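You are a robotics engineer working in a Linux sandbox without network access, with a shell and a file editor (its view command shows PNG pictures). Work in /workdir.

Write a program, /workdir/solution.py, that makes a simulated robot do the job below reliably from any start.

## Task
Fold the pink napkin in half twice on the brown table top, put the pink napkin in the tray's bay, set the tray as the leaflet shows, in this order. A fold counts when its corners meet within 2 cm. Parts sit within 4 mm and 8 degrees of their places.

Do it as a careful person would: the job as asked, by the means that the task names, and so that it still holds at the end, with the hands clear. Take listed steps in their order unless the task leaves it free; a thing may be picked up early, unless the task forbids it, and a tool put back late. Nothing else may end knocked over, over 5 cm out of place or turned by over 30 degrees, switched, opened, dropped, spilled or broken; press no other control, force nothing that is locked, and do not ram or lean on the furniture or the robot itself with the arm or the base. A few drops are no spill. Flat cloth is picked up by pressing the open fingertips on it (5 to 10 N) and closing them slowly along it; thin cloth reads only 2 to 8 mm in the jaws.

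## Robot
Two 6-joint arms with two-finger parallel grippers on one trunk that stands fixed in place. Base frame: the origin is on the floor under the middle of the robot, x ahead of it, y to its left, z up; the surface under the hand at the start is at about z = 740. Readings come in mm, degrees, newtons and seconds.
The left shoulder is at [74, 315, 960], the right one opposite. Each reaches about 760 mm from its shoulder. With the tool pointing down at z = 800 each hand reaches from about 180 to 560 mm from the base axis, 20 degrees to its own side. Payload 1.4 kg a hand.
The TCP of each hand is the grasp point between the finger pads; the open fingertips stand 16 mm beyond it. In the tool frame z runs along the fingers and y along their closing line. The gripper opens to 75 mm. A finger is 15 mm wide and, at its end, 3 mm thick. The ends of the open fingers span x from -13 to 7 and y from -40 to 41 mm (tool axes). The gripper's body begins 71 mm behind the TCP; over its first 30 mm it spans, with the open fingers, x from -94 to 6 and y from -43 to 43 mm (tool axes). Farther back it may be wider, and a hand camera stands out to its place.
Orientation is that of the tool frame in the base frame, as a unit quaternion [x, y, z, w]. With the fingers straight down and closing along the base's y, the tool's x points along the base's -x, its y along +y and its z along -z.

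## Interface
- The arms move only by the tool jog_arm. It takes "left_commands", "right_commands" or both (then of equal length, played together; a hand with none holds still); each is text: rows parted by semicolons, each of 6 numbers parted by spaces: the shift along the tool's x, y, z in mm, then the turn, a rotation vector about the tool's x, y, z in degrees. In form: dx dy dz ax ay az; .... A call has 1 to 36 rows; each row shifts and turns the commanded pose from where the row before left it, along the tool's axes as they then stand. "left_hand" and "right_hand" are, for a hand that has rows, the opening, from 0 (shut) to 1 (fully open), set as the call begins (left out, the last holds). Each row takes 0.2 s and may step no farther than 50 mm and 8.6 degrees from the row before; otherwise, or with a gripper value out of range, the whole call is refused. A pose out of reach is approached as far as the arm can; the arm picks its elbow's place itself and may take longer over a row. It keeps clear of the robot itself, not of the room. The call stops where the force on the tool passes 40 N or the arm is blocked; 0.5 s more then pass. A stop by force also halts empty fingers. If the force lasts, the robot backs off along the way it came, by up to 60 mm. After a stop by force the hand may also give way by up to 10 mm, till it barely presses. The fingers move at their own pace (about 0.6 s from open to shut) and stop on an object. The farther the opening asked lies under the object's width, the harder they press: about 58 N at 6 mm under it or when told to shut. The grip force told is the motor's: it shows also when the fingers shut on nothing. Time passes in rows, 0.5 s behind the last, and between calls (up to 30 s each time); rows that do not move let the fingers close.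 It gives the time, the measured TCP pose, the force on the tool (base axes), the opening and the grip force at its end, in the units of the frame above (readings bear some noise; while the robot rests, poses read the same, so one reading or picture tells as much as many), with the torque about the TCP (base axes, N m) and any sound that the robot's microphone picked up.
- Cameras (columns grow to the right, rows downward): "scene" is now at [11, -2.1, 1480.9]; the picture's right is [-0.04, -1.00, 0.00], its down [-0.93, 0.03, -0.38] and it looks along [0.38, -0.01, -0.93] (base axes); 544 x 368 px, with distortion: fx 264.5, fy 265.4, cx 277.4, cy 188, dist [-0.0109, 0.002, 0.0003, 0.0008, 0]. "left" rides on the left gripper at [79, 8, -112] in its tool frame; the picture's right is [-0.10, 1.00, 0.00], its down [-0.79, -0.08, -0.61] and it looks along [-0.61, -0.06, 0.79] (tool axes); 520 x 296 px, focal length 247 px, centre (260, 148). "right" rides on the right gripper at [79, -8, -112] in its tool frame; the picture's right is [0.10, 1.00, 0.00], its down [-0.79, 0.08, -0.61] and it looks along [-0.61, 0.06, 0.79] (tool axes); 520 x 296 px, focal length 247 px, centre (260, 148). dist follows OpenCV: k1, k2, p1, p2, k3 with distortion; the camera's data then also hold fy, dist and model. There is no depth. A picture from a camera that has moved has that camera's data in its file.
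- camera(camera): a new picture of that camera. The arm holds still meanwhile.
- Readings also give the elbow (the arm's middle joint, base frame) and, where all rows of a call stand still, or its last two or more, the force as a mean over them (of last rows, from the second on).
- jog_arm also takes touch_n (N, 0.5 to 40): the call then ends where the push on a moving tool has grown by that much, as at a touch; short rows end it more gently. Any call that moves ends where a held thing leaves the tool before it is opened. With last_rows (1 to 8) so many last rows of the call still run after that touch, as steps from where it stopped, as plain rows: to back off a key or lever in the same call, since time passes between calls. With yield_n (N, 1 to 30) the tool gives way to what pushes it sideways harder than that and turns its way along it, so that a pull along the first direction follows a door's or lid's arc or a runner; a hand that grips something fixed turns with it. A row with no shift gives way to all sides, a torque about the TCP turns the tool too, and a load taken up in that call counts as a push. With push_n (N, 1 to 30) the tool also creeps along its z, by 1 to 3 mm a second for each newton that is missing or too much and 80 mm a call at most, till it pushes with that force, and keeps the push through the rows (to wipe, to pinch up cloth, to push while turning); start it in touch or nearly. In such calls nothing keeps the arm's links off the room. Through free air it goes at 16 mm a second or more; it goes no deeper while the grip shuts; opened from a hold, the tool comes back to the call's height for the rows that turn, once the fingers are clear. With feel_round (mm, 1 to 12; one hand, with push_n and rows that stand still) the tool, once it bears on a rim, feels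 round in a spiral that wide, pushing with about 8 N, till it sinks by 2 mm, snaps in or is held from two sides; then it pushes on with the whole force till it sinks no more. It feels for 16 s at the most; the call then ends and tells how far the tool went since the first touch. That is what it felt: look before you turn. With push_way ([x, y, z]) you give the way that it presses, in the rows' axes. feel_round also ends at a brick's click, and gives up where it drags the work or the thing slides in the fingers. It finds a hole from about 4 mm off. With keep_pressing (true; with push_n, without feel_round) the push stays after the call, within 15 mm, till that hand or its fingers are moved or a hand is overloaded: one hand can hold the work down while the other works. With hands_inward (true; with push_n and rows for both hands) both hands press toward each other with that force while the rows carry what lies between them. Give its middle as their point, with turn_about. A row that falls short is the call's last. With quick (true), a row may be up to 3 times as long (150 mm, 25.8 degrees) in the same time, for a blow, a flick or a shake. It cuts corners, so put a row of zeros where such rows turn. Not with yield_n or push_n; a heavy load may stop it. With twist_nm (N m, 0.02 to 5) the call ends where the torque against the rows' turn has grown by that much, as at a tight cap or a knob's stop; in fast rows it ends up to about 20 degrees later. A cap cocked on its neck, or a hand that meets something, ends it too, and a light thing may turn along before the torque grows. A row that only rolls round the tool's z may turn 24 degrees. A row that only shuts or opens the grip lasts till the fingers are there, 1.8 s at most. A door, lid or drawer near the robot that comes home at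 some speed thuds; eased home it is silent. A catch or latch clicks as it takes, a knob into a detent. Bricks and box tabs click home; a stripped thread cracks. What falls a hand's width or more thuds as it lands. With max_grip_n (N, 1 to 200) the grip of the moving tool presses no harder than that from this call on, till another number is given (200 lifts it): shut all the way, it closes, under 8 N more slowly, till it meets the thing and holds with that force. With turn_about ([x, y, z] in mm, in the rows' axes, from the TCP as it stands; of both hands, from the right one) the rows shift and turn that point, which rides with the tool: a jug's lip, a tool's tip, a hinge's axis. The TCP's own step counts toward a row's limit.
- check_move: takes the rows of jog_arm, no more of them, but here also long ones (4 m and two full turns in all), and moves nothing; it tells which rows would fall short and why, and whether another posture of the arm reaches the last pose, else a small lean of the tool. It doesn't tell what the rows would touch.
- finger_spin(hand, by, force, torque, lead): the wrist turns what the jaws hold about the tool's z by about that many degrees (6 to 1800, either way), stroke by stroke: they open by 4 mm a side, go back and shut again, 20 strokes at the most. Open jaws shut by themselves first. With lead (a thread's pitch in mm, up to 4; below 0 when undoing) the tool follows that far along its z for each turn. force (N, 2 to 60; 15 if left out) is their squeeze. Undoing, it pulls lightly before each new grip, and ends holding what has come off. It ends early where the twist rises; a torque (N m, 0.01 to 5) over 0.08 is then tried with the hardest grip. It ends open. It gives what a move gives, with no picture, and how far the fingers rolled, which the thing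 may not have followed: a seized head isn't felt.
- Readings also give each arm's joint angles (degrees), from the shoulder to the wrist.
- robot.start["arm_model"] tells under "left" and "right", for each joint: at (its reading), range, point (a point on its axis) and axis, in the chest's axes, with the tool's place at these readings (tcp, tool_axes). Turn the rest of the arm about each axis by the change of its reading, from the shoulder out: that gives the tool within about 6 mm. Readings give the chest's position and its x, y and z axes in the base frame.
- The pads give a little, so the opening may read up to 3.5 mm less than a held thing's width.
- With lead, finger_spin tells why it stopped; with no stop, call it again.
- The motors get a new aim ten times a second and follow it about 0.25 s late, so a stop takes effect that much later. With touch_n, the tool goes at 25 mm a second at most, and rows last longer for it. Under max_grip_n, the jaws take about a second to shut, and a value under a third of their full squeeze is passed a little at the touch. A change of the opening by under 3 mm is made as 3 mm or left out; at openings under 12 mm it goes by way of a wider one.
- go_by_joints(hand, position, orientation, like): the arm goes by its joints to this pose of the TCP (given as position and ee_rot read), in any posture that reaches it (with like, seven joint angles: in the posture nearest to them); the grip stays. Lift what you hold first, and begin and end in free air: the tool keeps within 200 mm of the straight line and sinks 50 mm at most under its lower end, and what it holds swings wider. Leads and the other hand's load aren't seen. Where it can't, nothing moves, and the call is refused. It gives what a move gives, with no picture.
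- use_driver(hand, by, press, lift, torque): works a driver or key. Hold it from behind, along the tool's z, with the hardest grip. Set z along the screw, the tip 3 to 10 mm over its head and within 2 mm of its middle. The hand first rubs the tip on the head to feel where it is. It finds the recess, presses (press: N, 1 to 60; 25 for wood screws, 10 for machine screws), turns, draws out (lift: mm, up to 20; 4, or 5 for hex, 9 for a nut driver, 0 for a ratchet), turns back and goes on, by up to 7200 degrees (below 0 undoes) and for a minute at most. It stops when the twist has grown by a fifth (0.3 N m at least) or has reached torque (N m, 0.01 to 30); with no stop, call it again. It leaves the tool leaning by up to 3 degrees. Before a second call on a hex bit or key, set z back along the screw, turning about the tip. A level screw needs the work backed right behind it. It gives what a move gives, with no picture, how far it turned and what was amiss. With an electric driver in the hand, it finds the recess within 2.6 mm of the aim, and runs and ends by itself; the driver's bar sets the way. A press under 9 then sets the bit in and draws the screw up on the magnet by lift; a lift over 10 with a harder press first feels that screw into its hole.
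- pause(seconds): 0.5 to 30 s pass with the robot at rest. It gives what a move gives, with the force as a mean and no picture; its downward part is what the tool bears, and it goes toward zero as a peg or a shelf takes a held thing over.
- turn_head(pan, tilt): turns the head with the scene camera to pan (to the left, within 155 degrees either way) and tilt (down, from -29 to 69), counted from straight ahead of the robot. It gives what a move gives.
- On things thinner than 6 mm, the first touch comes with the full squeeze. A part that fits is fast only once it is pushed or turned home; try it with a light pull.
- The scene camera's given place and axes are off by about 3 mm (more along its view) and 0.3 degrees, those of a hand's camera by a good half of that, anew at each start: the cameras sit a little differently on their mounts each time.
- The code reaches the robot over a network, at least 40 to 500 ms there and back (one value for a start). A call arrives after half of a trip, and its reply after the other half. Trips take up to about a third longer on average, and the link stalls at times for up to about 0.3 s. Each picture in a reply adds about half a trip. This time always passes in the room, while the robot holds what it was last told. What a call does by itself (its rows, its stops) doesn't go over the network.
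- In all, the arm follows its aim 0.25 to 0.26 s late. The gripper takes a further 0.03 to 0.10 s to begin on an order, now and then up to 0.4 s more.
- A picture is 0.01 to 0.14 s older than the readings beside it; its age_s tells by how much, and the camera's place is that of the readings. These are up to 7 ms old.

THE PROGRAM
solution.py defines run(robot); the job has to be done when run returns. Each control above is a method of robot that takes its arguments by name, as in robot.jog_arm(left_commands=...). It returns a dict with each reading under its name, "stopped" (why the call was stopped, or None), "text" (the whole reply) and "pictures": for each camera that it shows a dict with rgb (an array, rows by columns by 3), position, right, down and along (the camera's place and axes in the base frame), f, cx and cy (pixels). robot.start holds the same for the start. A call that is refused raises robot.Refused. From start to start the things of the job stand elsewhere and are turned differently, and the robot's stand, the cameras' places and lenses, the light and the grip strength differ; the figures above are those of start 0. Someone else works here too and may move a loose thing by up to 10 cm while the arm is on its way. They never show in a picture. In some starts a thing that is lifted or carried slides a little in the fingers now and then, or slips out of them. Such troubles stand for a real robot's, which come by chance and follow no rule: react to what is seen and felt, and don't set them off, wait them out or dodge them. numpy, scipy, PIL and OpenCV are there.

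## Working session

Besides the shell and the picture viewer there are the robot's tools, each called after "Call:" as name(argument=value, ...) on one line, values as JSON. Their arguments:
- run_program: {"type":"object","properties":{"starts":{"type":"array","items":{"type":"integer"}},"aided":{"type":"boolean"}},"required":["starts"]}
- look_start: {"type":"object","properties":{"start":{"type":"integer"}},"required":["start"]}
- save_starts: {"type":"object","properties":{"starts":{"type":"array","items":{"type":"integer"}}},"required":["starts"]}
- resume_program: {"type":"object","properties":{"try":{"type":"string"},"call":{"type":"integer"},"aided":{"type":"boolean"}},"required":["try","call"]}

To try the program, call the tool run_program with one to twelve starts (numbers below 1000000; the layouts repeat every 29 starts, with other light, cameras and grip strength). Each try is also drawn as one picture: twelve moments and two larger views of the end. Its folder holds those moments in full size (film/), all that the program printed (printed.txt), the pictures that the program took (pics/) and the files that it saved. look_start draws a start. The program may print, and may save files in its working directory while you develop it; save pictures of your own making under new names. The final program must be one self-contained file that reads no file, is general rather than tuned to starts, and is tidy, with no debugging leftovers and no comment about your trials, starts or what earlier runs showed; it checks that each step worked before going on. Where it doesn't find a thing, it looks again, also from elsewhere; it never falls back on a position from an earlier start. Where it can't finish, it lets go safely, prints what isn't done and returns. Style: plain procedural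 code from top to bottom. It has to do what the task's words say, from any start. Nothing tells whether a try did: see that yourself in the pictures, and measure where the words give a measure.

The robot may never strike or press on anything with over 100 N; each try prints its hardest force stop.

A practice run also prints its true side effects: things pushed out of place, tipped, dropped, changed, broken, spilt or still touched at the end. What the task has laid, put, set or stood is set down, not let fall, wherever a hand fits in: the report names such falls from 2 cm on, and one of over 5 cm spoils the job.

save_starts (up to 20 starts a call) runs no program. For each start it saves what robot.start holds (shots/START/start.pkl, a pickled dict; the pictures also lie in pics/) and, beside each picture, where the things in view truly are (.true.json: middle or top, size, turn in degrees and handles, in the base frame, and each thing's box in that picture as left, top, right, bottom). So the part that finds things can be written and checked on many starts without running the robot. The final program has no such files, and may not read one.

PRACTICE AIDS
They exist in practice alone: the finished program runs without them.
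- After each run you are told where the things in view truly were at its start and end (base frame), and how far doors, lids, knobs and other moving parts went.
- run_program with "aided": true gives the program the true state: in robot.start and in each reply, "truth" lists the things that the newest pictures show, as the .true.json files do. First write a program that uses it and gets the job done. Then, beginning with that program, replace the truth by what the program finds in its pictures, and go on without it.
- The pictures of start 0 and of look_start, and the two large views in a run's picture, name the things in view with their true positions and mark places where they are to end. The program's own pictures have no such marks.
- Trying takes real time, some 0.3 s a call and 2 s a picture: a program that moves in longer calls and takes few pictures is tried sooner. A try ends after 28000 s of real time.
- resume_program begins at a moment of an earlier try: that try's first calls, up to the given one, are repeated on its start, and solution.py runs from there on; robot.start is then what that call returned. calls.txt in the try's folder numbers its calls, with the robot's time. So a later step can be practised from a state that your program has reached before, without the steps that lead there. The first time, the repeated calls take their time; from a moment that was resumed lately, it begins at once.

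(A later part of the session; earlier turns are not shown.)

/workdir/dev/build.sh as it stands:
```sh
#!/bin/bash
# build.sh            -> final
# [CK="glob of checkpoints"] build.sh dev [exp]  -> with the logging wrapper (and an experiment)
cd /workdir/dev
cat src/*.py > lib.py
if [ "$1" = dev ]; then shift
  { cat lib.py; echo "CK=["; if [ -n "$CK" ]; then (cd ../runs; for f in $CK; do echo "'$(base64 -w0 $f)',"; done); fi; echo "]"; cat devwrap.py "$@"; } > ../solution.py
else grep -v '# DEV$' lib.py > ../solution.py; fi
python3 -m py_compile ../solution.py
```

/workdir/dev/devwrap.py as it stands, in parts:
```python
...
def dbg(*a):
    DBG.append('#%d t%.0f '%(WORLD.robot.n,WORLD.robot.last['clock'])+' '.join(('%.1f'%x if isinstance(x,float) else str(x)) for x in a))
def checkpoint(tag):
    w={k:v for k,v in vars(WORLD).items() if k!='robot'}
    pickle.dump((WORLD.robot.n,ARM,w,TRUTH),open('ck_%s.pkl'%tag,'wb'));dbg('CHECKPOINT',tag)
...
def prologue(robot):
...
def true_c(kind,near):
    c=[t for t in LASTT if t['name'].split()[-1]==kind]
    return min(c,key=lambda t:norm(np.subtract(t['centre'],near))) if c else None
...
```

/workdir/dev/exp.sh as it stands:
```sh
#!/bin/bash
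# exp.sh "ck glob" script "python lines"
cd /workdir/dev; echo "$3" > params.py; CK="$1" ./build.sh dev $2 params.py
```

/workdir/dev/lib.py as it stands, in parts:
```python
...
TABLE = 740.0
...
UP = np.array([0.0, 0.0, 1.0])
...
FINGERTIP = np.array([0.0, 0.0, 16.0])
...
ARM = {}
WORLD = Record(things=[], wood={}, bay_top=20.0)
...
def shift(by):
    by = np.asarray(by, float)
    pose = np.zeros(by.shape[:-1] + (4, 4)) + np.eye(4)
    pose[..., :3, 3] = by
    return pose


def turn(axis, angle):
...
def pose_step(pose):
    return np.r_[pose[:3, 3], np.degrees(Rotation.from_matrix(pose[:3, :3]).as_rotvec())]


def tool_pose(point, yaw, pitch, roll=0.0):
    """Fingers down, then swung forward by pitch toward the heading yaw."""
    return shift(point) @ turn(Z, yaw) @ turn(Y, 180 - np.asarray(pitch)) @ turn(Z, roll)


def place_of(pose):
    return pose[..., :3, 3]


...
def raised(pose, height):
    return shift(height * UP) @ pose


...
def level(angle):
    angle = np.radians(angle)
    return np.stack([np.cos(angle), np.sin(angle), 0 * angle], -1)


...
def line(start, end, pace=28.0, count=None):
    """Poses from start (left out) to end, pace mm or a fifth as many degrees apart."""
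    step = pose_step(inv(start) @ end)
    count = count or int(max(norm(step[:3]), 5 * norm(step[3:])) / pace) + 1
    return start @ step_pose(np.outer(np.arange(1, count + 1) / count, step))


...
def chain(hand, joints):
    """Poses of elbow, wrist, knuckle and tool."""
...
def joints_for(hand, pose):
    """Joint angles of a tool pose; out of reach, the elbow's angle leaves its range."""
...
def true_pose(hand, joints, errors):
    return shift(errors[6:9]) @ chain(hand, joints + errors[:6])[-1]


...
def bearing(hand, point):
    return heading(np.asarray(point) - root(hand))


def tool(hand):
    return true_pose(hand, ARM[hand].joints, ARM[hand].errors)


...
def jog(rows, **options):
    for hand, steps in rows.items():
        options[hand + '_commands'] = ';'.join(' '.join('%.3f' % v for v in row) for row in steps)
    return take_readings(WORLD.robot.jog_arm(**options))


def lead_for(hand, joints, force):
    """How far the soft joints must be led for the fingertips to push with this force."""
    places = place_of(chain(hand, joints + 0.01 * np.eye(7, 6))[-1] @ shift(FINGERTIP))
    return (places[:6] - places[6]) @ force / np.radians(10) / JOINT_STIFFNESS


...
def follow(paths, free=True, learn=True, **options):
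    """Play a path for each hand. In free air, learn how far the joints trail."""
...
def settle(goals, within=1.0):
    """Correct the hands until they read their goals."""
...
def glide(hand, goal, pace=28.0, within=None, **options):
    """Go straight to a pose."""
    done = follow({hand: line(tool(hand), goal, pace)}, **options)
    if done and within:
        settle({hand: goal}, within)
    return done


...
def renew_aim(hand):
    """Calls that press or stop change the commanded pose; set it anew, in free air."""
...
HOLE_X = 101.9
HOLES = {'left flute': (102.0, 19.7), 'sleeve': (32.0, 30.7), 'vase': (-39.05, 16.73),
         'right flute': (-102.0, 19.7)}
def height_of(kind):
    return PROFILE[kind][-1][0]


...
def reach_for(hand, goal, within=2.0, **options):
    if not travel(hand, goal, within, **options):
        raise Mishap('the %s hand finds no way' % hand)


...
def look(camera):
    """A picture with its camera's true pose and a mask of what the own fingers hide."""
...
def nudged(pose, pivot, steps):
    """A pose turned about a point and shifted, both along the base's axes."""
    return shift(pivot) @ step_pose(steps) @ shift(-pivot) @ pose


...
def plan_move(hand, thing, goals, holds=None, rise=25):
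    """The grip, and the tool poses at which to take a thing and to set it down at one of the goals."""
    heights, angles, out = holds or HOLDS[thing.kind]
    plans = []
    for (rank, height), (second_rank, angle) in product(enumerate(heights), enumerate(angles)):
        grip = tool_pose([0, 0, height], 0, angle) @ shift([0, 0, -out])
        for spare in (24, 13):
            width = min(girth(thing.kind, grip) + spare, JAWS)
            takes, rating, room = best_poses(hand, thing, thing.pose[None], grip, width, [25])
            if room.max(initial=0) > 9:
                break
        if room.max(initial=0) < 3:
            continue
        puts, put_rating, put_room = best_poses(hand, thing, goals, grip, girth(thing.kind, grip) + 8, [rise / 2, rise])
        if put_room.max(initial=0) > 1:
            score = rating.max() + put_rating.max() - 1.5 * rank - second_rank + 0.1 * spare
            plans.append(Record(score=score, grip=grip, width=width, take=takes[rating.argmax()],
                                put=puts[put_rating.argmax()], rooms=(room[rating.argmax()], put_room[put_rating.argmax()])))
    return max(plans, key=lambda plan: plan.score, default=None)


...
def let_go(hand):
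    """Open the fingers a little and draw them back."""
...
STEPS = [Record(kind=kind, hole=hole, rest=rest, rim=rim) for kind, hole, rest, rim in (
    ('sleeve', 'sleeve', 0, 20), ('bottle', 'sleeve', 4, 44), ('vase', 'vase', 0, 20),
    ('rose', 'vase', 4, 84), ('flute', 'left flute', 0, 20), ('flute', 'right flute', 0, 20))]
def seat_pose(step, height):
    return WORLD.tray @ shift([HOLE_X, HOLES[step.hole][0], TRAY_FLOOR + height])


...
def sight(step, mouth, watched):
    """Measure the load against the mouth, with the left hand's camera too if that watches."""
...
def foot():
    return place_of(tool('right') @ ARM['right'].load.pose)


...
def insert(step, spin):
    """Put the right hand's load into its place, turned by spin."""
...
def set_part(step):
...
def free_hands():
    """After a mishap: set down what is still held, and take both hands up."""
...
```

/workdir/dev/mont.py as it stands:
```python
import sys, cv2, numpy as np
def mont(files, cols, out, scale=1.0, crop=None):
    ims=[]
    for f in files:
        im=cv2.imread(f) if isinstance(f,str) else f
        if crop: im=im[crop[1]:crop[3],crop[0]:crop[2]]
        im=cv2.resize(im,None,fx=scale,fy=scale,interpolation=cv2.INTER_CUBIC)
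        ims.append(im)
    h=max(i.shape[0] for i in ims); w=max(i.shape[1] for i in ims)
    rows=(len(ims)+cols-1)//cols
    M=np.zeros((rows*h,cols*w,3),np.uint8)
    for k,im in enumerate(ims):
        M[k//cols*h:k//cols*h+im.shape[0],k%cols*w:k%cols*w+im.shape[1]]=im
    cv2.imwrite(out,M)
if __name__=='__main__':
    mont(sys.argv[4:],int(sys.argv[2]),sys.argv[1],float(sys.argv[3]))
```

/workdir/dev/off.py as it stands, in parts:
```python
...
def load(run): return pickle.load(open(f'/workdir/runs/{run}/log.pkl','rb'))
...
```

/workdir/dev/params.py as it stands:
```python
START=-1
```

View /workdir/runs/063_start7/film.png

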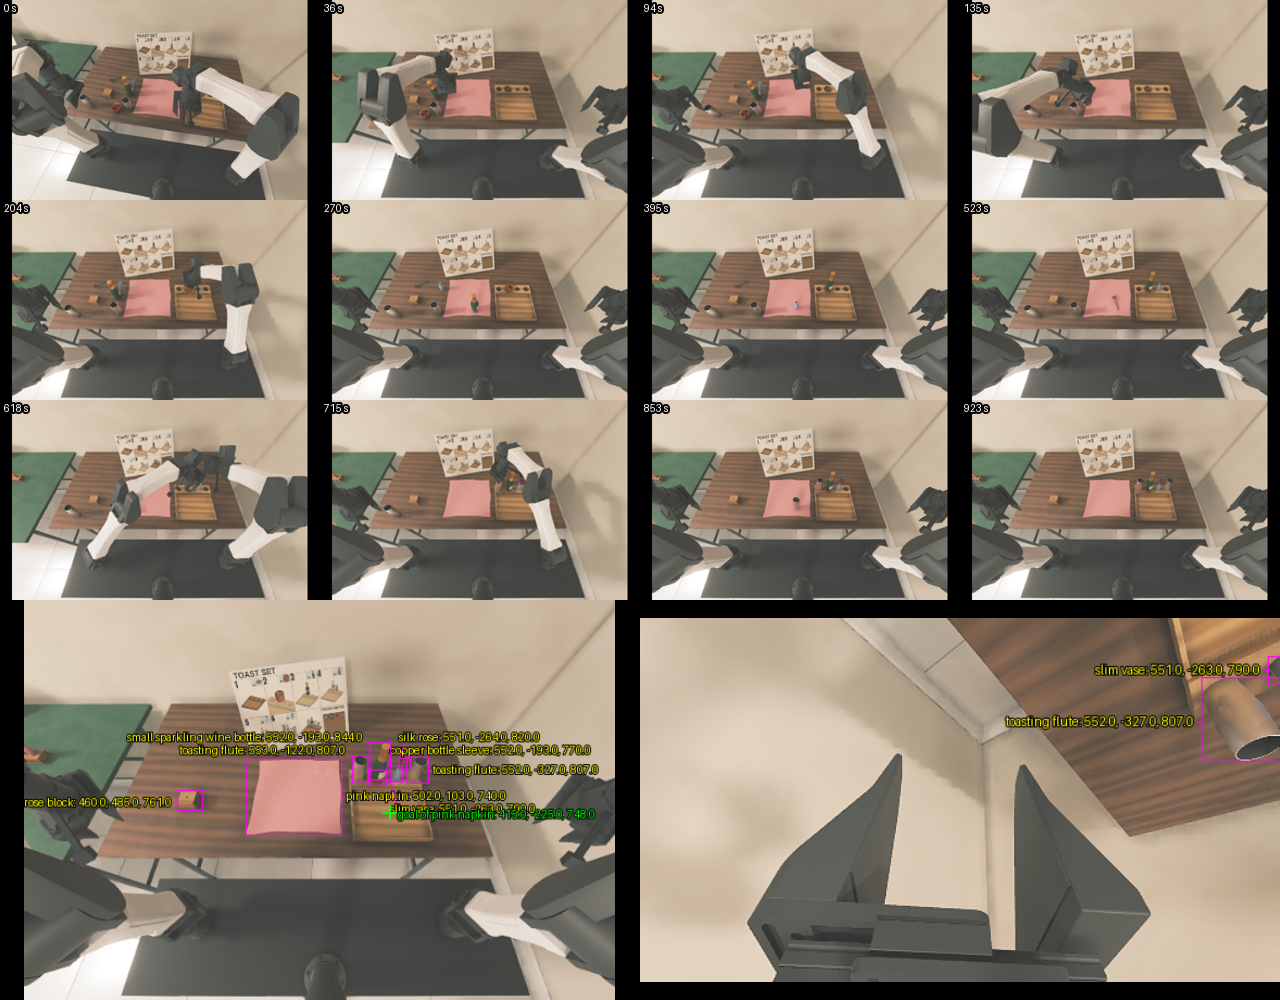

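```bash
cd /workdir/runs/063_start2; sed -n 126,130p calls.txt | cut -c1-200; python3 - <<'E'
import pickle
L=pickle.load(open('log.pkl','rb'))
for n,kw,r,_ in L[126:131]:
    print(n,{k:(v if 'comm' not in k else v.count(';')+1) for k,v in kw.items()},r.get('clock'),r.get('right_position'),r.get('right_gripper_width'),r.get('right_grasp_force'))
print(L[128][2]['text'][:900])
E
nproc; cat /workdir/dev/pick.py; ls pics | sed -n 1,3p
```

```text
126 250.2 s jog_arm
127 252.2 s jog_arm
128 256.5 s jog_arm
129 258.1 s jog_arm
130 261.1 s jog_arm
jog_arm {'right_hand': 0.0, 'max_grip_n': 35, 'right_commands': 9} 250.2 [373.7, -90.2, 901.4] 25.2 35.4
jog_arm {'right_commands': 5} 252.2 [373.4, -90.5, 919.5] 22.2 35.0
jog_arm {'right_commands': 18} 256.5 [463.8, -336.8, 970.5] 0.0 24.9
jog_arm {'right_hand': 0.13333333333333333, 'right_commands': 5} 258.1 [463.8, -336.3, 970.7] 10.0 0.0
jog_arm {'right_commands': 12} 261.1 [434.5, -334.7, 1052.2] 10.0 0.0
clock: 256.5
left_position: [232.6, 479.8, 1022.9]
left_ee_rot: [-0.361, 0.916, 0.065, 0.159]
left_ft_force: [1.0, 0.1, 0.2]
left_ft_torque: [0.01, -0.01, -0.01]
left_gripper_width: 35.2
left_grasp_force: 0.0
left_joint angles: [-46.2, -12.8, 0.0, 105.9, 67.1, 89.1, -3.0]
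left_elbow: [32.9, 271.9, 1217.0]
right_position: [463.8, -336.8, 970.5]
right_ee_rot: [0.011, 0.978, -0.002, 0.21]
right_ft_force: [-0.2, -0.1, -0.5]
right_ft_torque: [-0.02, -0.01, 0.04]
right_gripper_width: 0.0
right_grasp_force: 24.9
right_joint angles: [-5.5, 16.4, 0.0, 88.6, 50.8, 88.2, -3.9]
right_elbow: [154.1, -309.0, 1213.3]
right joints allow a turn about the tool's z of: [120.0, -120.0]
chest position: [-0.1, -0.0, 959.9]
chest axes: [[1.0, -0.0001, 0.0], [0.0001, 1.0, 0.0], [0.0, 0.0, 1.0]]
head pan, tilt: [-0.1, 60.0]
stopped in row 17 (right hand): the held thing left the tool; the commanded pose is now t
2
from off import *
# pick.py cols scale run:n,n,n ...
ims=[]
for a in sys.argv[3:]:
    r,ns=a.split(':');V={v.n:v for v in views(r)}
    for n in ns.split(','):
        n=int(n);k=min((k for k in V if k>=n));im=bgr(V[k]);cv2.putText(im,str(k),(3,14),0,.5,(0,255,255),1);ims.append(im[:296,:520])
mont(ims,int(sys.argv[1]),'m.png',float(sys.argv[2]))
000_left.json
000_left.png
000_right.json
```

```bash
cd /workdir/dev; cat > /tmp/a.py <<'E'
import sys;sys.path.insert(0,'/workdir/dev')
from off import *
import lib,pickle,__main__
L=pickle.load(open('/workdir/runs/063_start2/log.pkl','rb'))
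tr=[t for t in L[123][2]['truth'] if 'wine' in t['name']][0];print(tr['centre'],tr['tilt'])
for i in (124,125,126,127):
    A=L[i+1][3]['right'] ;print(i,place_of(true_pose('right',A.joints,A.errors)).round(1),L[i][2]['right_gripper_width'])
E
python3 /tmp/a.py; python3 pick.py 3 0.8 063_start2:103,123 063_start7:131; ls ../runs/063_start2/film | head -20
```

```text
[373.0, -102.0, 832.0] 0
124 [ 365.4 -106.8  920.1] 51.5
125 [ 373.  -101.2  895.5] 51.5
126 [ 372.7 -101.7  893.4] 25.2
127 [ 372.7 -101.9  911.4] 22.2
00_0s.png
01_81s.png
02_134s.png
03_265s.png
04_457s.png
05_667s.png
06_823s.png
07_1010s.png
08_1318s.png
09_1586s.png
10_1671s.png
11_1821s.png
```

View /workdir/dev/m.png

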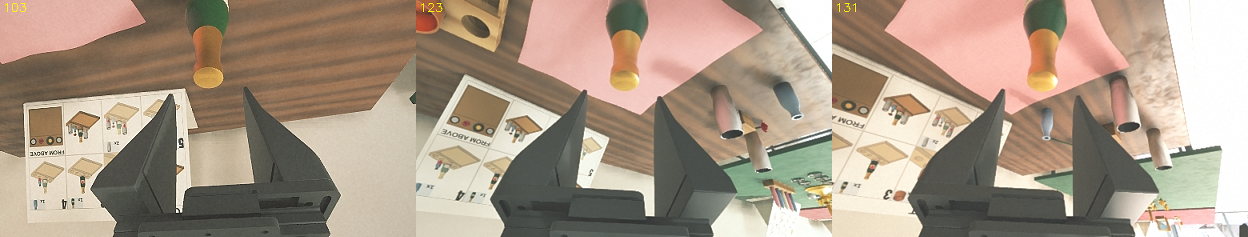

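```bash
cd /workdir/dev; python3 - <<'E'
import re
s=open('src/10_core.py').read()
s=s.replace('''def lead_for(hand, joints, force):
    """How far the soft joints must be led for the fingertips to push with this force."""
    places = place_of(chain(hand, joints + 0.01 * np.eye(7, 6))[-1] @ shift(FINGERTIP))''','''def lead_for(hand, joints, force):
    """How far the soft joints must be led for the load's foot or the fingertips to push with this force."""
    end = ARM[hand].load.pose if ARM[hand].load else shift(FINGERTIP)
    places = place_of(chain(hand, joints + 0.01 * np.eye(7, 6))[-1] @ end)''')
open('src/10_core.py','w').write(s)
s=open('src/50_parts.py').read()
s=s.replace("grip = tool_pose([0, 0, height], 0, angle) @ shift([0, 0, -out])","grip = tool_pose([0, 0, height], 0, angle) @ shift([4, 0, -out])")
open('src/50_parts.py','w').write(s)
E
cat > /tmp/a.py <<'E'
import sys;sys.path.insert(0,'/workdir/dev')
from lib import *
np.set_printoptions(precision=1,suppress=True)
start=Record(errors=np.zeros(12),load=None);ARM['right']=start
for at,p,h in (([552,-341,768],30,42),([552,-270,768],30,62),([600,-300,792],20,156),([450,-300,768],10,42)):
    g=tool_pose([0,0,h],0,p);start.load=Record(pose=inv(g));T=shift(at)@g;q=joints_for('right',T)
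    l=lead_for('right',q,np.array([0,0,-1.]));T2=chain('right',q+l)[-1]
    print(at,p,h,'per N',place_of(T2@inv(g))-at,'rot',pose_step(inv(T)@T2)[3:],l)
E
./build.sh; python3 /tmp/a.py
```

```text
[552, -341, 768] 30 42 per N [-4.7  0.4 -4.5] rot [-0.1  1.   0. ] [ 0.   0.3  0.2  0.4  0.  -0. ]
[552, -270, 768] 30 62 per N [-4.9 -0.3 -4.6] rot [ 0.  1. -0.] [ 0.   0.3  0.2  0.4 -0.  -0. ]
[600, -300, 792] 20 156 per N [-16.9   0.  -10.6] rot [-0.   0.8 -0. ] [ 0.   0.4  0.2  0.2 -0.  -0. ]
[450, -300, 768] 10 42 per N [-2.   0.  -2.3] rot [-0.   0.4 -0. ] [ 0.   0.3  0.2 -0.  -0.  -0. ]
```

```bash
cd /workdir/dev; cat > x32.py <<'E'
def true_hole(step):
    T=TRUTH['tray'];return place_of(shift([*T['centre'][:2],TABLE])@turn(Z,T['yaw']+90)@shift([HOLE_X,HOLES[step.hole][0],8+step.rim]))
def true_rel(step):
    load=ARM['right'].load;est=tool('right')@load.pose;h=height_of(load.kind)/2
    t=true_c(load.kind,place_of(est)+h*UP)
    if t is None: return None,-1
    return np.array(t['centre'])-h*est[:3,2]-true_hole(step),t['tilt']
def play_load(poses,**k): return follow({'right':np.array(poses)@inv(ARM['right'].load.pose)},free=False,**k)
def circ(radii,start=0): return np.array(radii)[:,None]*level(start+45*np.arange(len(radii)))
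def prim(v,G,step):
    arm=ARM['right'];f=level(bearing('right',place_of(G)));g=np.cross(UP,f);at=place_of(G)
    if v=='S':
        play_load(line(raised(G,12),raised(G,1),3));arm.push=-2.5*UP
        play_load(shift(circ(np.r_[np.linspace(1,7,18),np.linspace(7,0,16)]))@G)
    elif v=='F':
        play_load(line(raised(G,12),raised(G,1),3))
        r=jog({'right':np.zeros((3,6))},push_n=4,feel_round=6,push_way=(tool('right')[:3,:3].T@-UP).tolist());arm.aim=chain('right',arm.joints)[-1]
        return
    else:
        u=f*(1 if v=='T' else -1)
        P=lambda off,a:nudged(G,at,np.r_[off,a*np.cross(UP,u)])
        play_load(list(line(raised(G,12),P(-8*u+12*UP,7),4))+list(line(P(-8*u+12*UP,7),P(-8*u,7),3)));arm.push=-2.5*UP
        w=np.sin(np.radians(60*np.arange(40)))
        play_load([P(s*u+3*w[i]*g,7) for i,s in enumerate(np.linspace(-8,7,18))]+[P((7-3*s)*u+3*w[i]*g-3*s*UP,7-7*s) for i,s in enumerate(np.linspace(0,1,14))])
    play_load(shift(circ([2]*11+[0])-np.linspace(3,12,12)[:,None]*UP)@G)
def insert(step,spin):
    arm=ARM['right'];mouth=place_of(seat_pose(step,step.rim));rng=np.random.default_rng(int(mouth[0]*10))
    reach_for('right',shift(mouth+18*UP)@spin@inv(arm.load.pose),3)
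    trials=[(v,a) for a in rng.uniform(0,360,3) for v in 'STNF'][:-1]*(step.kind!='rose')+[('T',None)]*3
    out=[]
    for v,a in trials:
        mouth=sight(step,mouth,False);rel,tilt=true_rel(step)
        if rel is None: dbg('no truth');break
        if not out: dbg(step.kind,'vision error',(foot()-mouth-rel).round(),'tilt',tilt)
        mouth=foot()-rel;off=np.zeros(3) if a is None else 5*level(a)+rng.uniform(-2,2)*UP
        G=shift(mouth+off)@spin
        glide('right',raised(G,12)@inv(arm.load.pose),6,within=2.5)
        prim(v,G,step);d1=mouth[2]-foot()[2]
        if d1>6.5: play_load(shift(circ([1.5]*9+[0])-np.linspace(12,step.rim-step.rest+2,10)[:,None]*UP)@G)
        look('right');rel,tilt=true_rel(step);arm.push=np.zeros(3)
        out.append('%s(%d,%d):%d/%d/t%d'%(v,*off[:2].round(),d1,-rel[2],tilt))
        if a is None and -rel[2]>step.rim-step.rest-4: break
        if v=='F': 
            follow({'right':line(tool('right'),raised(tool('right'),step.rim+25),5)},free=False);renew_aim('right')
        up=shift(mouth+16*UP)@spin@inv(arm.load.pose)
        follow({'right':line(tool('right'),up,4)},free=False);settle({'right':up},2.5)
    dbg(step.kind,' '.join(out))
    glide('right',tool('right'),free=False)
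    thing=arm.load.thing;thing.pose=seat_pose(step,step.rest);thing.seat=inv(WORLD.tray)@thing.pose
    let_go('right')
SQUEEZE=60
def body(robot):
    prologue(robot)
    for i in (0,1,2,5):
        try: set_part(STEPS[i])
        except Mishap as m: dbg('FAILED',STEPS[i].kind,m);free_hands()
        checkpoint('p%d'%(i+1))
E
./exp.sh "" x32.py ""
```

```text
(no output)
```

Call:
run_program(starts=[7,21,11], aided=true)

```text
start 7: the program ran to its end; ended at 1487 s after 653 calls; force stops 0; side effects: none; picture: runs/064_start7/film.png
truly, at the start (base frame, mm): pink napkin middle [506.0, 103.0, 740.0], its own corners [[336.0, 267.0, 741.0], [344.0, -56.0, 741.0], [666.0, -54.0, 743.0], [660.0, 268.0, 741.0]], 100% lying open; brown table top top [640.0, 100.0, 740.0], turned -90.0 degrees; tray's bay top [415.0, -225.0, 748.0], turned -90.0 degrees; toasting flute middle [369.0, 297.0, 799.0], turned -90.0 degrees; copper bottle sleeve middle [347.0, 378.0, 762.0], turned 32.0 degrees; slim vase middle [565.0, 308.0, 782.0], turned -173.0 degrees; toasting flute middle [349.0, 572.0, 799.0], turned -71.0 degrees; small sparkling wine bottle middle [493.0, 328.0, 832.0], turned 60.0 degrees; silk rose middle [616.0, 484.0, 749.0], turned -143.0 degrees; oak toast tray middle [450.0, -225.0, 754.0], turned -90.0 degrees; rose block middle [460.0, 485.0, 761.0], turned -90.0 degrees
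truly, at the end (base frame, mm): pink napkin middle [506.0, 103.0, 740.0], its own corners [[336.0, 267.0, 741.0], [344.0, -56.0, 741.0], [666.0, -54.0, 743.0], [660.0, 268.0, 741.0]], 100% lying open; brown table top top [640.0, 100.0, 740.0], turned -90.0 degrees; tray's bay top [409.0, -228.0, 748.0], turned -90.0 degrees; toasting flute middle [547.0, -331.0, 807.0], turned -180.0 degrees; copper bottle sleeve middle [547.0, -195.0, 770.0], turned 12.0 degrees; slim vase middle [545.0, -267.0, 790.0], turned -172.0 degrees; toasting flute middle [349.0, 572.0, 799.0], turned -71.0 degrees; small sparkling wine bottle middle [547.0, -194.0, 844.0], turned -17.0 degrees; silk rose middle [616.0, 484.0, 749.0], turned -143.0 degrees; oak toast tray middle [444.0, -228.0, 754.0], turned -90.0 degrees; rose block middle [460.0, 485.0, 761.0], turned -90.0 degrees

start 21: the program ran to its end; ended at 1689 s after 752 calls; force stops 0; side effects: none; picture: runs/064_start21/film.png
truly, at the start (base frame, mm): pink napkin middle [533.0, -9.0, 740.0], its own corners [[370.0, 162.0, 741.0], [365.0, -162.0, 741.0], [687.0, -172.0, 743.0], [693.0, 150.0, 741.0]], 100% lying open; brown table top top [690.0, 0.0, 740.0], turned -90.0 degrees; tray's bay top [465.0, -325.0, 748.0], turned -90.0 degrees; toasting flute middle [594.0, 264.0, 799.0], turned -78.0 degrees; copper bottle sleeve middle [510.0, 268.0, 762.0], turned -69.0 degrees; slim vase middle [505.0, 510.0, 782.0], turned -66.0 degrees; toasting flute middle [742.0, 350.0, 799.0], turned -63.0 degrees; small sparkling wine bottle middle [432.0, 391.0, 832.0], turned 82.0 degrees; silk rose middle [397.0, 270.0, 749.0], turned -180.0 degrees; rose block middle [510.0, 385.0, 761.0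], turned -90.0 degrees; oak toast tray middle [500.0, -325.0, 754.0], turned -90.0 degrees
truly, at the end (base frame, mm): pink napkin middle [533.0, -9.0, 740.0], its own corners [[370.0, 162.0, 741.0], [365.0, -162.0, 741.0], [687.0, -172.0, 743.0], [693.0, 150.0, 741.0]], 100% lying open; brown table top top [690.0, 0.0, 740.0], turned -90.0 degrees; tray's bay top [460.0, -326.0, 748.0], turned -89.0 degrees; toasting flute middle [599.0, -427.0, 807.0], turned -145.0 degrees; copper bottle sleeve middle [598.0, -291.0, 770.0], turned -145.0 degrees; slim vase middle [597.0, -356.0, 803.0], turned -114.0 degrees; toasting flute middle [742.0, 350.0, 799.0], turned -63.0 degrees; small sparkling wine bottle middle [511.0, -340.0, 778.0], turned 93.0 degrees; silk rose middle [397.0, 270.0, 749.0], turned -180.0 degrees; oak toast tray middle [495.0, -326.0, 754.0], turned -89.0 degrees; rose block middle [510.0, 385.0, 761.0], turned -90.0 degrees

start 11: the program ran to its end; ended at 1614 s after 701 calls; force stops 0; side effects: none; picture: runs/064_start11/film.png
truly, at the start (base frame, mm): pink napkin middle [425.0, 54.0, 740.0], its own corners [[260.0, 224.0, 741.0], [258.0, -100.0, 741.0], [581.0, -109.0, 742.0], [584.0, 215.0, 741.0]], 100% lying open; brown table top top [590.0, 50.0, 740.0], turned -90.0 degrees; tray's bay top [365.0, -275.0, 748.0], turned -90.0 degrees; toasting flute middle [357.0, 271.0, 799.0], turned -171.0 degrees; copper bottle sleeve middle [250.0, 291.0, 762.0], turned -137.0 degrees; slim vase middle [561.0, 456.0, 782.0], turned 146.0 degrees; toasting flute middle [517.0, 287.0, 799.0], turned 173.0 degrees; small sparkling wine bottle middle [326.0, 409.0, 832.0], turned -156.0 degrees; silk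 rose middle [501.0, 424.0, 749.0], turned 68.0 degrees; rose block middle [414.0, 376.0, 761.0], turned -85.0 degrees; oak toast tray middle [400.0, -275.0, 754.0], turned -90.0 degrees
truly, at the end (base frame, mm): pink napkin middle [426.0, 53.0, 740.0], its own corners [[262.0, 221.0, 741.0], [259.0, -99.0, 741.0], [581.0, -109.0, 742.0], [582.0, 215.0, 741.0]], 100% lying open; brown table top top [590.0, 50.0, 740.0], turned -90.0 degrees; tray's bay top [365.0, -275.0, 748.0], turned -90.0 degrees; toasting flute middle [501.0, -374.0, 789.0], turned 90.0 degrees; copper bottle sleeve middle [505.0, -242.0, 778.0], turned 79.0 degrees; slim vase middle [502.0, -315.0, 790.0], turned 89.0 degrees; toasting flute middle [517.0, 287.0, 799.0], turned 173.0 degrees; small sparkling wine bottle middle [472.0, -246.0, 834.0], turned 112.0 degrees; silk rose middle [501.0, 424.0, 749.0], turned 68.0 degrees; oak toast tray middle [400.0, -275.0, 754.0], turned -90.0 degrees; rose block middle [414.0, 376.0, 761.0], turned -85.0 degrees
```

```bash
cd /workdir/runs; for r in $(ls -d 064*); do echo == $r; grep -E "plan right|STOPPED|MISHAP|vision err|FAILED|EXC|SHORT|\):|no truth" $r/dbg.txt | cut -c1-330; done
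```

```text
== 064_start11
#66 t152 plan right sleeve h40 p30 w75 [398  -9] 39 to [ 499 -242] 9 [30 13]
#77 t175 sleeve vision error [ 3.  2. -1.] tilt 1
#206 t494 sleeve S(-4,3):5/3/t0 T(-4,3):8/10/t12 N(-4,3):7/9/t20 F(-4,3):12/9/t25 S(-5,2):11/9/t25 T(-5,2):11/9/t25 N(-5,2):10/9/t25 F(-5,2):10/8/t29 S(4,2):10/8/t30 T(4,2):10/8/t30 N(4,2):9/8/t30 T(0,0):9/8/t30 T(0,0):9/8/t30 T(0,0):9/8/t30
#230 t541 plan right bottle h154 p20 w51 [390  -1] 39 to [ 499 -242] 9 [114  97]
#242 t567 bottle vision error [ 7. -1. -7.] tilt 1
#292 t668 SHORT ['right hand out of reach, approached as far as the arm can: row 10 (row 10: joint 4 at its end (1 is at the shoulder); short by 7.0 mm and 0.0 degrees)']
#340 t775 STOPPED stopped in row 3 (right hand): it sank and bears again, or is held from two sides; the commanded pose is now the measured one {'push_n': 4, 'feel_round': 6, 'push_way': [0.3992694130588843, -0.0997496519664432, 0.9113912127775797]}
#389 t883 bottle S(-2,-5):-13/-14/t8 T(-2,-5):-8/-11/t16 N(-2,-5):-9/-11/t19 F(-2,-5):-16/-16/t18 S(-5,1):21/42/t32 T(-5,1):40/47/t37 N(-5,1):23/46/t36 F(-5,1):54/38/t35 S(-4,3):20/47/t36 T(-4,3):20/44/t35 N(-4,3):19/46/t35 T(0,0):22/45/t34
#416 t937 plan right vase h42 p35 w56 [398  -7] 40 to [ 501 -315] 69 [39 15]
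#426 t964 vase vision error [ 1.  3. -1.] tilt 0
#457 t1042 STOPPED stopped in row 3 (right hand): it sank and bears again, or is held from two sides; the commanded pose is now the measured one {'push_n': 4, 'feel_round': 6, 'push_way': [0.5678864494986618, 0.00011138853174818644, 0.8231068995388138]}
#539 t1229 vase S(-3,-4):0/0/t1 T(-3,-4):18/19/t1 N(-3,-4):1/0/t0 F(-3,-4):18/18/t0 S(5,2):17/19/t1 T(5,2):18/19/t1 N(5,2):20/19/t1 F(5,2):2/0/t6 S(5,-2):1/0/t1 T(5,-2):18/19/t1 N(5,-2):19/19/t2 T(0,0):18/19/t2
#562 t1274 plan right flute h60 p30 w69 [396  -4] 39 to [ 498 -375] 0 [55 16]
#573 t1301 flute vision error [ 7. -1. -4.] tilt 1
#697 t1608 flute S(4,-2):19/19/t1 T(4,-2):19/19/t1 N(4,-2):19/19/t1 F(4,-2):1/0/t5 S(-1,5):1/0/t3 T(-1,5):7/8/t10 N(-1,5):5/3/t15 F(-1,5):4/1/t19 S(5,1):9/10/t28 T(5,1):8/10/t30 N(5,1):8/10/t31 T(0,0):6/5/t33 T(0,0):6/6/t49 T(0,0):18/21/t65
== 064_start21
#70 t156 plan right sleeve h40 p30 w75 [443 -62] 30 to [ 605 -295] 0 [30 13]
#80 t178 sleeve vision error [ 3.  0. -2.] tilt 1
#201 t467 sleeve S(5,-1):5/3/t0 T(5,-1):18/16/t2 N(5,-1):18/16/t1 F(5,-1):3/1/t7 S(3,-4):17/16/t1 T(3,-4):17/16/t1 N(3,-4):6/3/t0 F(3,-4):3/2/t3 S(-5,0):3/0/t3 T(-5,0):17/16/t0 N(-5,0):18/16/t1 T(0,0):18/16/t0
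#229 t522 plan right bottle h154 p30 w51 [441 -58] 29 to [ 597 -295] 1 [125  97]
#239 t546 bottle vision error [-3. -3. -1.] tilt 1
#411 t926 bottle S(5,0):29/38/t2 T(5,0):0/0/t1 N(5,0):25/39/t1 F(5,0):1/0/t5 S(5,-1):12/6/t24 T(5,-1):50/51/t42 N(5,-1):53/56/t48 F(5,-1):58/57/t50 S(-4,3):53/57/t50 T(-4,3):62/57/t50 N(-4,3):61/61/t54 T(0,0):66/64/t56
#438 t983 plan right vase h42 p45 w56 [445 -62] 29 to [ 600 -369] 51 [38 15]
#451 t1011 vase vision error [ 2.  6. -0.] tilt 1
#579 t1311 vase S(-1,-5):1/0/t1 T(-1,-5):4/1/t0 N(-1,-5):2/0/t2 F(-1,-5):1/0/t5 S(4,-3):3/0/t3 T(4,-3):3/0/t4 N(4,-3):2/0/t4 F(4,-3):0/0/t5 S(-5,2):2/0/t6 T(-5,2):1/0/t6 N(-5,2):1/0/t6 T(0,0):2/0/t6 T(0,0):2/0/t6 T(0,0):2/0/t7
#607 t1363 plan right flute h60 p30 w69 [445 -61] 30 to [ 600 -429] 1 [56 16]
#621 t1392 flute vision error [2. 0. 0.] tilt 1
#748 t1682 flute S(0,5):1/0/t1 T(0,5):6/4/t0 N(0,5):1/0/t1 F(0,5):1/0/t4 S(5,1):1/0/t0 T(5,1):19/19/t2 N(5,1):20/19/t2 F(5,1):6/4/t1 S(4,3):1/0/t1 T(4,3):20/19/t1 N(4,3):21/19/t1 T(0,0):20/19/t1
== 064_start7
#65 t156 plan right sleeve h40 p30 w75 [406  42] 40 to [ 552 -189] 9 [36 13]
#74 t178 sleeve vision error [ 3.  2. -1.] tilt 2
#174 t424 sleeve S(0,-5):1/0/t1 T(0,-5):17/19/t0 N(0,-5):5/3/t1 F(0,-5):4/1/t7 S(-5,1):1/0/t1 T(-5,1):1/0/t0 N(-5,1):1/0/t1 F(-5,1):5/2/t2 S(-4,4):1/0/t1 T(-4,4):3/3/t0 N(-4,4):1/0/t1 T(0,0):12/19/t0
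#202 t473 plan right bottle h154 p20 w51 [394  49] 49 to [ 544 -191] 9 [127  97]
#213 t498 bottle vision error [-2. -3.  0.] tilt 1
#244 t571 STOPPED stopped in row 3 (right hand): it sank and bears again, or is held from two sides; the commanded pose is now the measured one {'push_n': 4, 'feel_round': 6, 'push_way': [0.331314042132464, -0.011947602611792715, 0.9434448898996054]}
#342 t786 SHORT ['right hand out of reach, approached as far as the arm can: row 7 (row 7: joint 4 at its end (1 is at the shoulder); short by 5.0 mm and 0.0 degrees)']
#348 t804 bottle S(-4,-2):2/0/t0 T(-4,-2):13/39/t1 N(-4,-2):0/0/t3 F(-4,-2):40/37/t1 S(5,-1):21/38/t2 T(5,-1):19/39/t1 N(5,-1):18/39/t1 F(5,-1):41/38/t2 S(5,-1):25/38/t3 T(5,-1):38/39/t0 N(5,-1):38/39/t1 T(0,0):37/38/t3
#375 t854 plan right vase h42 p35 w56 [409  38] 40 to [ 547 -265] 69 [43 15]
#392 t888 vase vision error [-0.  2.  0.] tilt 0
#425 t961 STOPPED stopped in row 3 (right hand): it sank and bears again, or is held from two sides; the commanded pose is now the measured one {'push_n': 4, 'feel_round': 6, 'push_way': [0.5506516440624886, 0.00882036108167962, 0.8346885455795275]}
#461 t1051 STOPPED stopped in row 3 (right hand): it sank and bears again, or is held from two sides; the commanded pose is now the measured one {'push_n': 4, 'feel_round': 6, 'push_way': [0.5317484248295041, 0.008947837629418861, 0.8468550932084536]}
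#498 t1134 vase S(2,-5):1/0/t1 T(2,-5):2/0/t2 N(2,-5):0/0/t2 F(2,-5):20/19/t2 S(-3,-4):2/0/t2 T(-3,-4):2/0/t3 N(-3,-4):1/0/t3 F(-3,-4):19/18/t3 S(-3,-4):3/0/t5 T(-3,-4):2/0/t4 N(-3,-4):2/0/t4 T(0,0):18/18/t5
#525 t1183 plan right flute h60 p30 w69 [404  42] 50 to [ 545 -325] 0 [60 16]
#536 t1209 flute vision error [-1.  1.  2.] tilt 1
#603 t1385 STOPPED stopped in row 3 (right hand): it sank and bears again, or is held from two sides; the commanded pose is now the measured one {'push_n': 4, 'feel_round': 6, 'push_way': [0.46978385348279256, 0.01675057081232514, 0.8826225407184656]}
#649 t1480 flute S(1,5):2/0/t1 T(1,5):18/19/t1 N(1,5):18/19/t1 F(1,5):2/0/t4 S(0,5):14/19/t1 T(0,5):15/19/t1 N(0,5):2/0/t0 F(0,5):20/19/t1 S(-1,5):2/0/t1 T(-1,5):15/19/t1 N(-1,5):2/0/t1 T(0,0):18/19/t2
```

```bash
cd /workdir/dev; python3 pick.py 3 0.9 063_start2:81,295,477 063_start7:147,218,362,465 063_start21:209,322
```

```text
(no output)
```

View /workdir/dev/m.png

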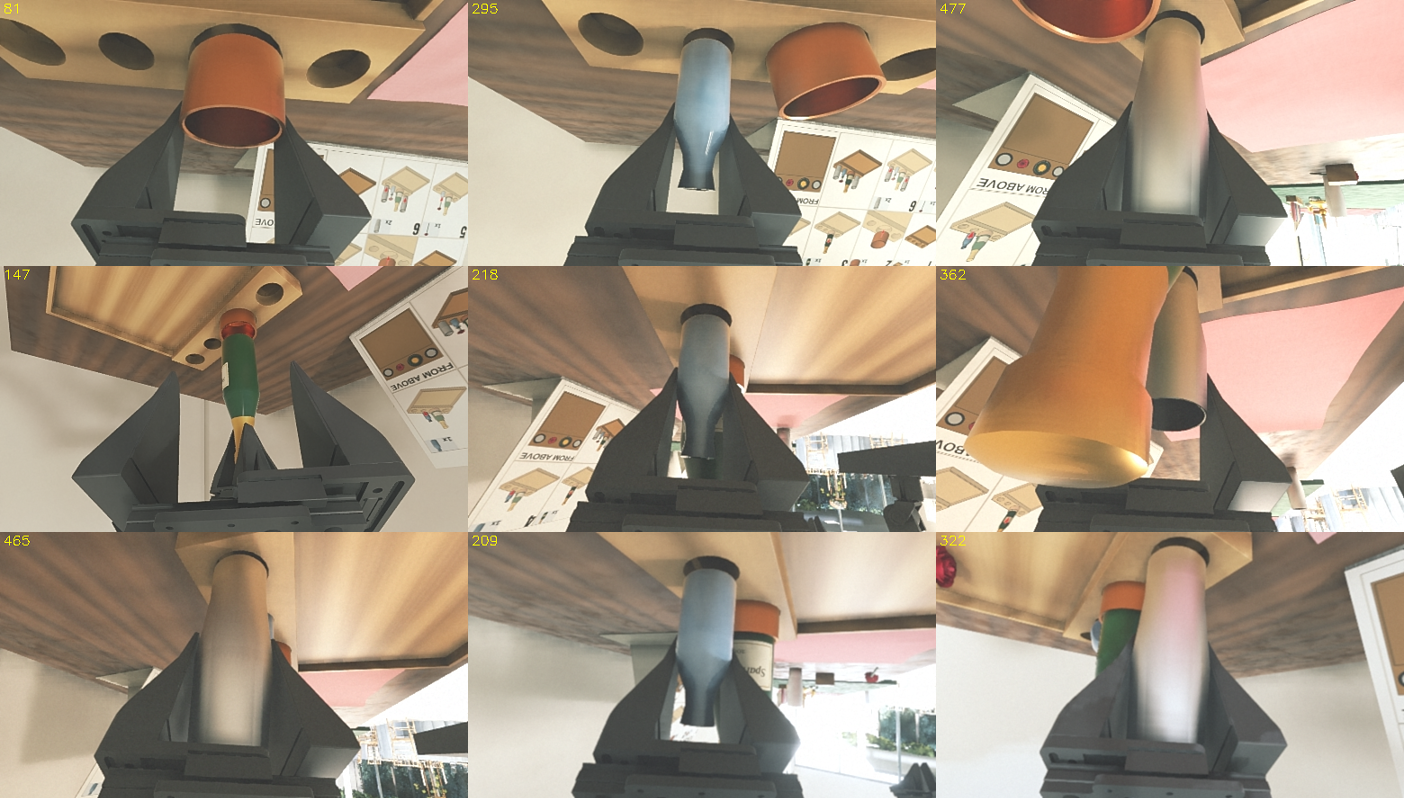

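```bash
cd /workdir/dev; cat > /tmp/a.py <<'E'
import sys;sys.path.insert(0,'/workdir/dev')
from lib import *
import lib,pickle
np.set_printoptions(precision=1,suppress=True,linewidth=200)
def show(run,a,b):
    L=[l for l in pickle.load(open('/workdir/runs/%s/log.pkl'%run,'rb')) if 'refused' not in l[2]]
    for i in range(a,b):
        n,kw,r,_=L[i];A=L[i+1][3]['right']
        if n=='camera':
            t=[t for t in r['truth'] if A.load and t['name'].split()[-1]==A.load.kind]
            if t: print(i,'   true',t[0]['centre'],t[0]['tilt'])
            continue
        A0=L[i][3]['right'];ARM['right']=A0
        q=A.joints;d=joints_for('right',A0.aim)-A0.sag-q
        P=true_pose('right',q,A.errors)
        print(i,kw.get('right_commands','').count(';')+1,'foot',place_of(P@A.load.pose),'dq',d,'F',np.array(r['right_ft_force']),'w',r['right_gripper_width'],r['right_grasp_force'])
    C=np.array([place_of(chain('right',q+0.01*lead_for('right',q,f))[-1]@A.load.pose)-place_of(chain('right',q)[-1]@A.load.pose) for f in np.eye(3)])*100
    print(C,np.linalg.eigvalsh(C))
show('064_start11',77,104)
E
python3 /tmp/a.py
```

```text
77    true [489.0, -244.0, 817.0] 1
78 5 foot [ 506.  -240.4  773.8] dq [ 0.1  1.1 -0.6 -0.5  0.5  0.3] F [-0.3 -0.1 -0.4] w 59.2 53.6
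79 5 foot [ 511.4 -240.1  763.6] dq [0.  0.8 0.7 0.2 0.1 0.1] F [0.4 0.8 0.2] w 59.2 52.8
80 35 foot [ 510.  -240.4  759.1] dq [-0.  -0.6  1.1  1.3 -0.   0.3] F [ 1.2 -0.5  0. ] w 59.2 53.0
81 13 foot [ 510.3 -240.4  757.5] dq [-0.1  2.5  1.7 -0.6 -0.5 -0.2] F [-2.6 -1.5  8.1] w 59.2 52.5
82    true [501.0, -242.0, 786.0] 0
83 7 foot [ 517.  -241.8  779.3] dq [-0.3 -1.1 -0.4  1.6 -0.8 -0.6] F [ 0.8 -0.5 -0.3] w 59.2 52.5
84 2 foot [ 517.1 -241.8  779.4] dq [-0.3 -1.1 -0.4  1.5 -0.8 -0.6] F [-0.7  0.  -0.8] w 59.2 52.7
85 2 foot [ 512.8 -243.4  779.9] dq [-0.1 -0.9 -0.3  0.4 -0.4 -0.4] F [ 0.5  0.5 -1.9] w 59.2 52.7
86    true [503.0, -243.0, 807.0] 1
87 3 foot [ 506.9 -242.5  775.4] dq [ 0.5 -0.9  0.7 -0.8  0.7  0.5] F [ 0.3 -0.2 -0.9] w 59.2 53.1
88 14 foot [ 499.1 -240.1  763.4] dq [-0.1  0.9  0.7 -0.7  0.   0.1] F [ 0.8  0.1 -0.1] w 59.2 52.2
89 33 foot [ 508.2 -240.1  762.6] dq [ 0.1  0.6  0.5  0.1 -0.3  0.7] F [1.7 0.  1.9] w 58.8 52.5
90 13 foot [ 514.1 -240.4  754.7] dq [-0.3  2.   0.9  2.  -0.9 -0.1] F [ 1.8 -0.2  3.6] w 58.8 51.5
91 11 foot [ 517.1 -239.8  752. ] dq [0.  0.8 1.6 0.9 0.  0.8] F [1.6 0.3 2.9] w 58.8 52.0
92    true [504.0, -242.0, 779.0] 12
93 8 foot [ 509.6 -241.6  779.3] dq [-0.4 -0.7 -0.8  0.6 -0.4  0.3] F [-0.8 -0.1 -1.8] w 58.8 51.8
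94    true [496.0, -241.0, 806.0] 14
95 4 foot [ 506.3 -240.3  779. ] dq [-0.1 -1.   0.6 -0.9  0.1  0.3] F [ 1.6  0.  -2.4] w 58.8 51.9
96 15 foot [ 514.8 -237.9  766.6] dq [-0.   1.   0.1  0.1  0.4  0.2] F [-0.5  0.9  0.5] w 58.8 51.5
97 33 foot [ 498.4 -239.3  761.1] dq [ 0.3  1.7 -0.4  1.5  0.7  0.3] F [-1.4 -1.1  0.9] w 58.8 51.6
98 13 foot [ 509.3 -241.   757.4] dq [-0.1  2.1  0.8  1.2 -0.5 -0.4] F [ 0.3 -1.   4.1] w 58.8 51.2
99 11 foot [ 515.6 -239.4  753. ] dq [0.1 0.5 1.4 1.4 0.2 0.3] F [1.2 0.2 3.2] w 58.5 51.8
100    true [504.0, -242.0, 780.0] 20
101 9 foot [ 510.5 -241.8  780.8] dq [-0.3 -0.9 -0.8  0.9 -0.3 -0.5] F [-0.4 -0.7 -1.2] w 58.5 51.3
102    true [499.0, -242.0, 807.0] 22
103 3 foot [ 511.6 -238.9  775.4] dq [0.1 1.1 0.4 0.1 0.5 0.4] F [ 0.6  0.1 -0.4] w 58.5 50.8
[[8.6 0.3 4.6]
 [0.3 6.5 0.6]
 [4.6 0.6 4.2]] [ 1.3  6.4 11.6]
```

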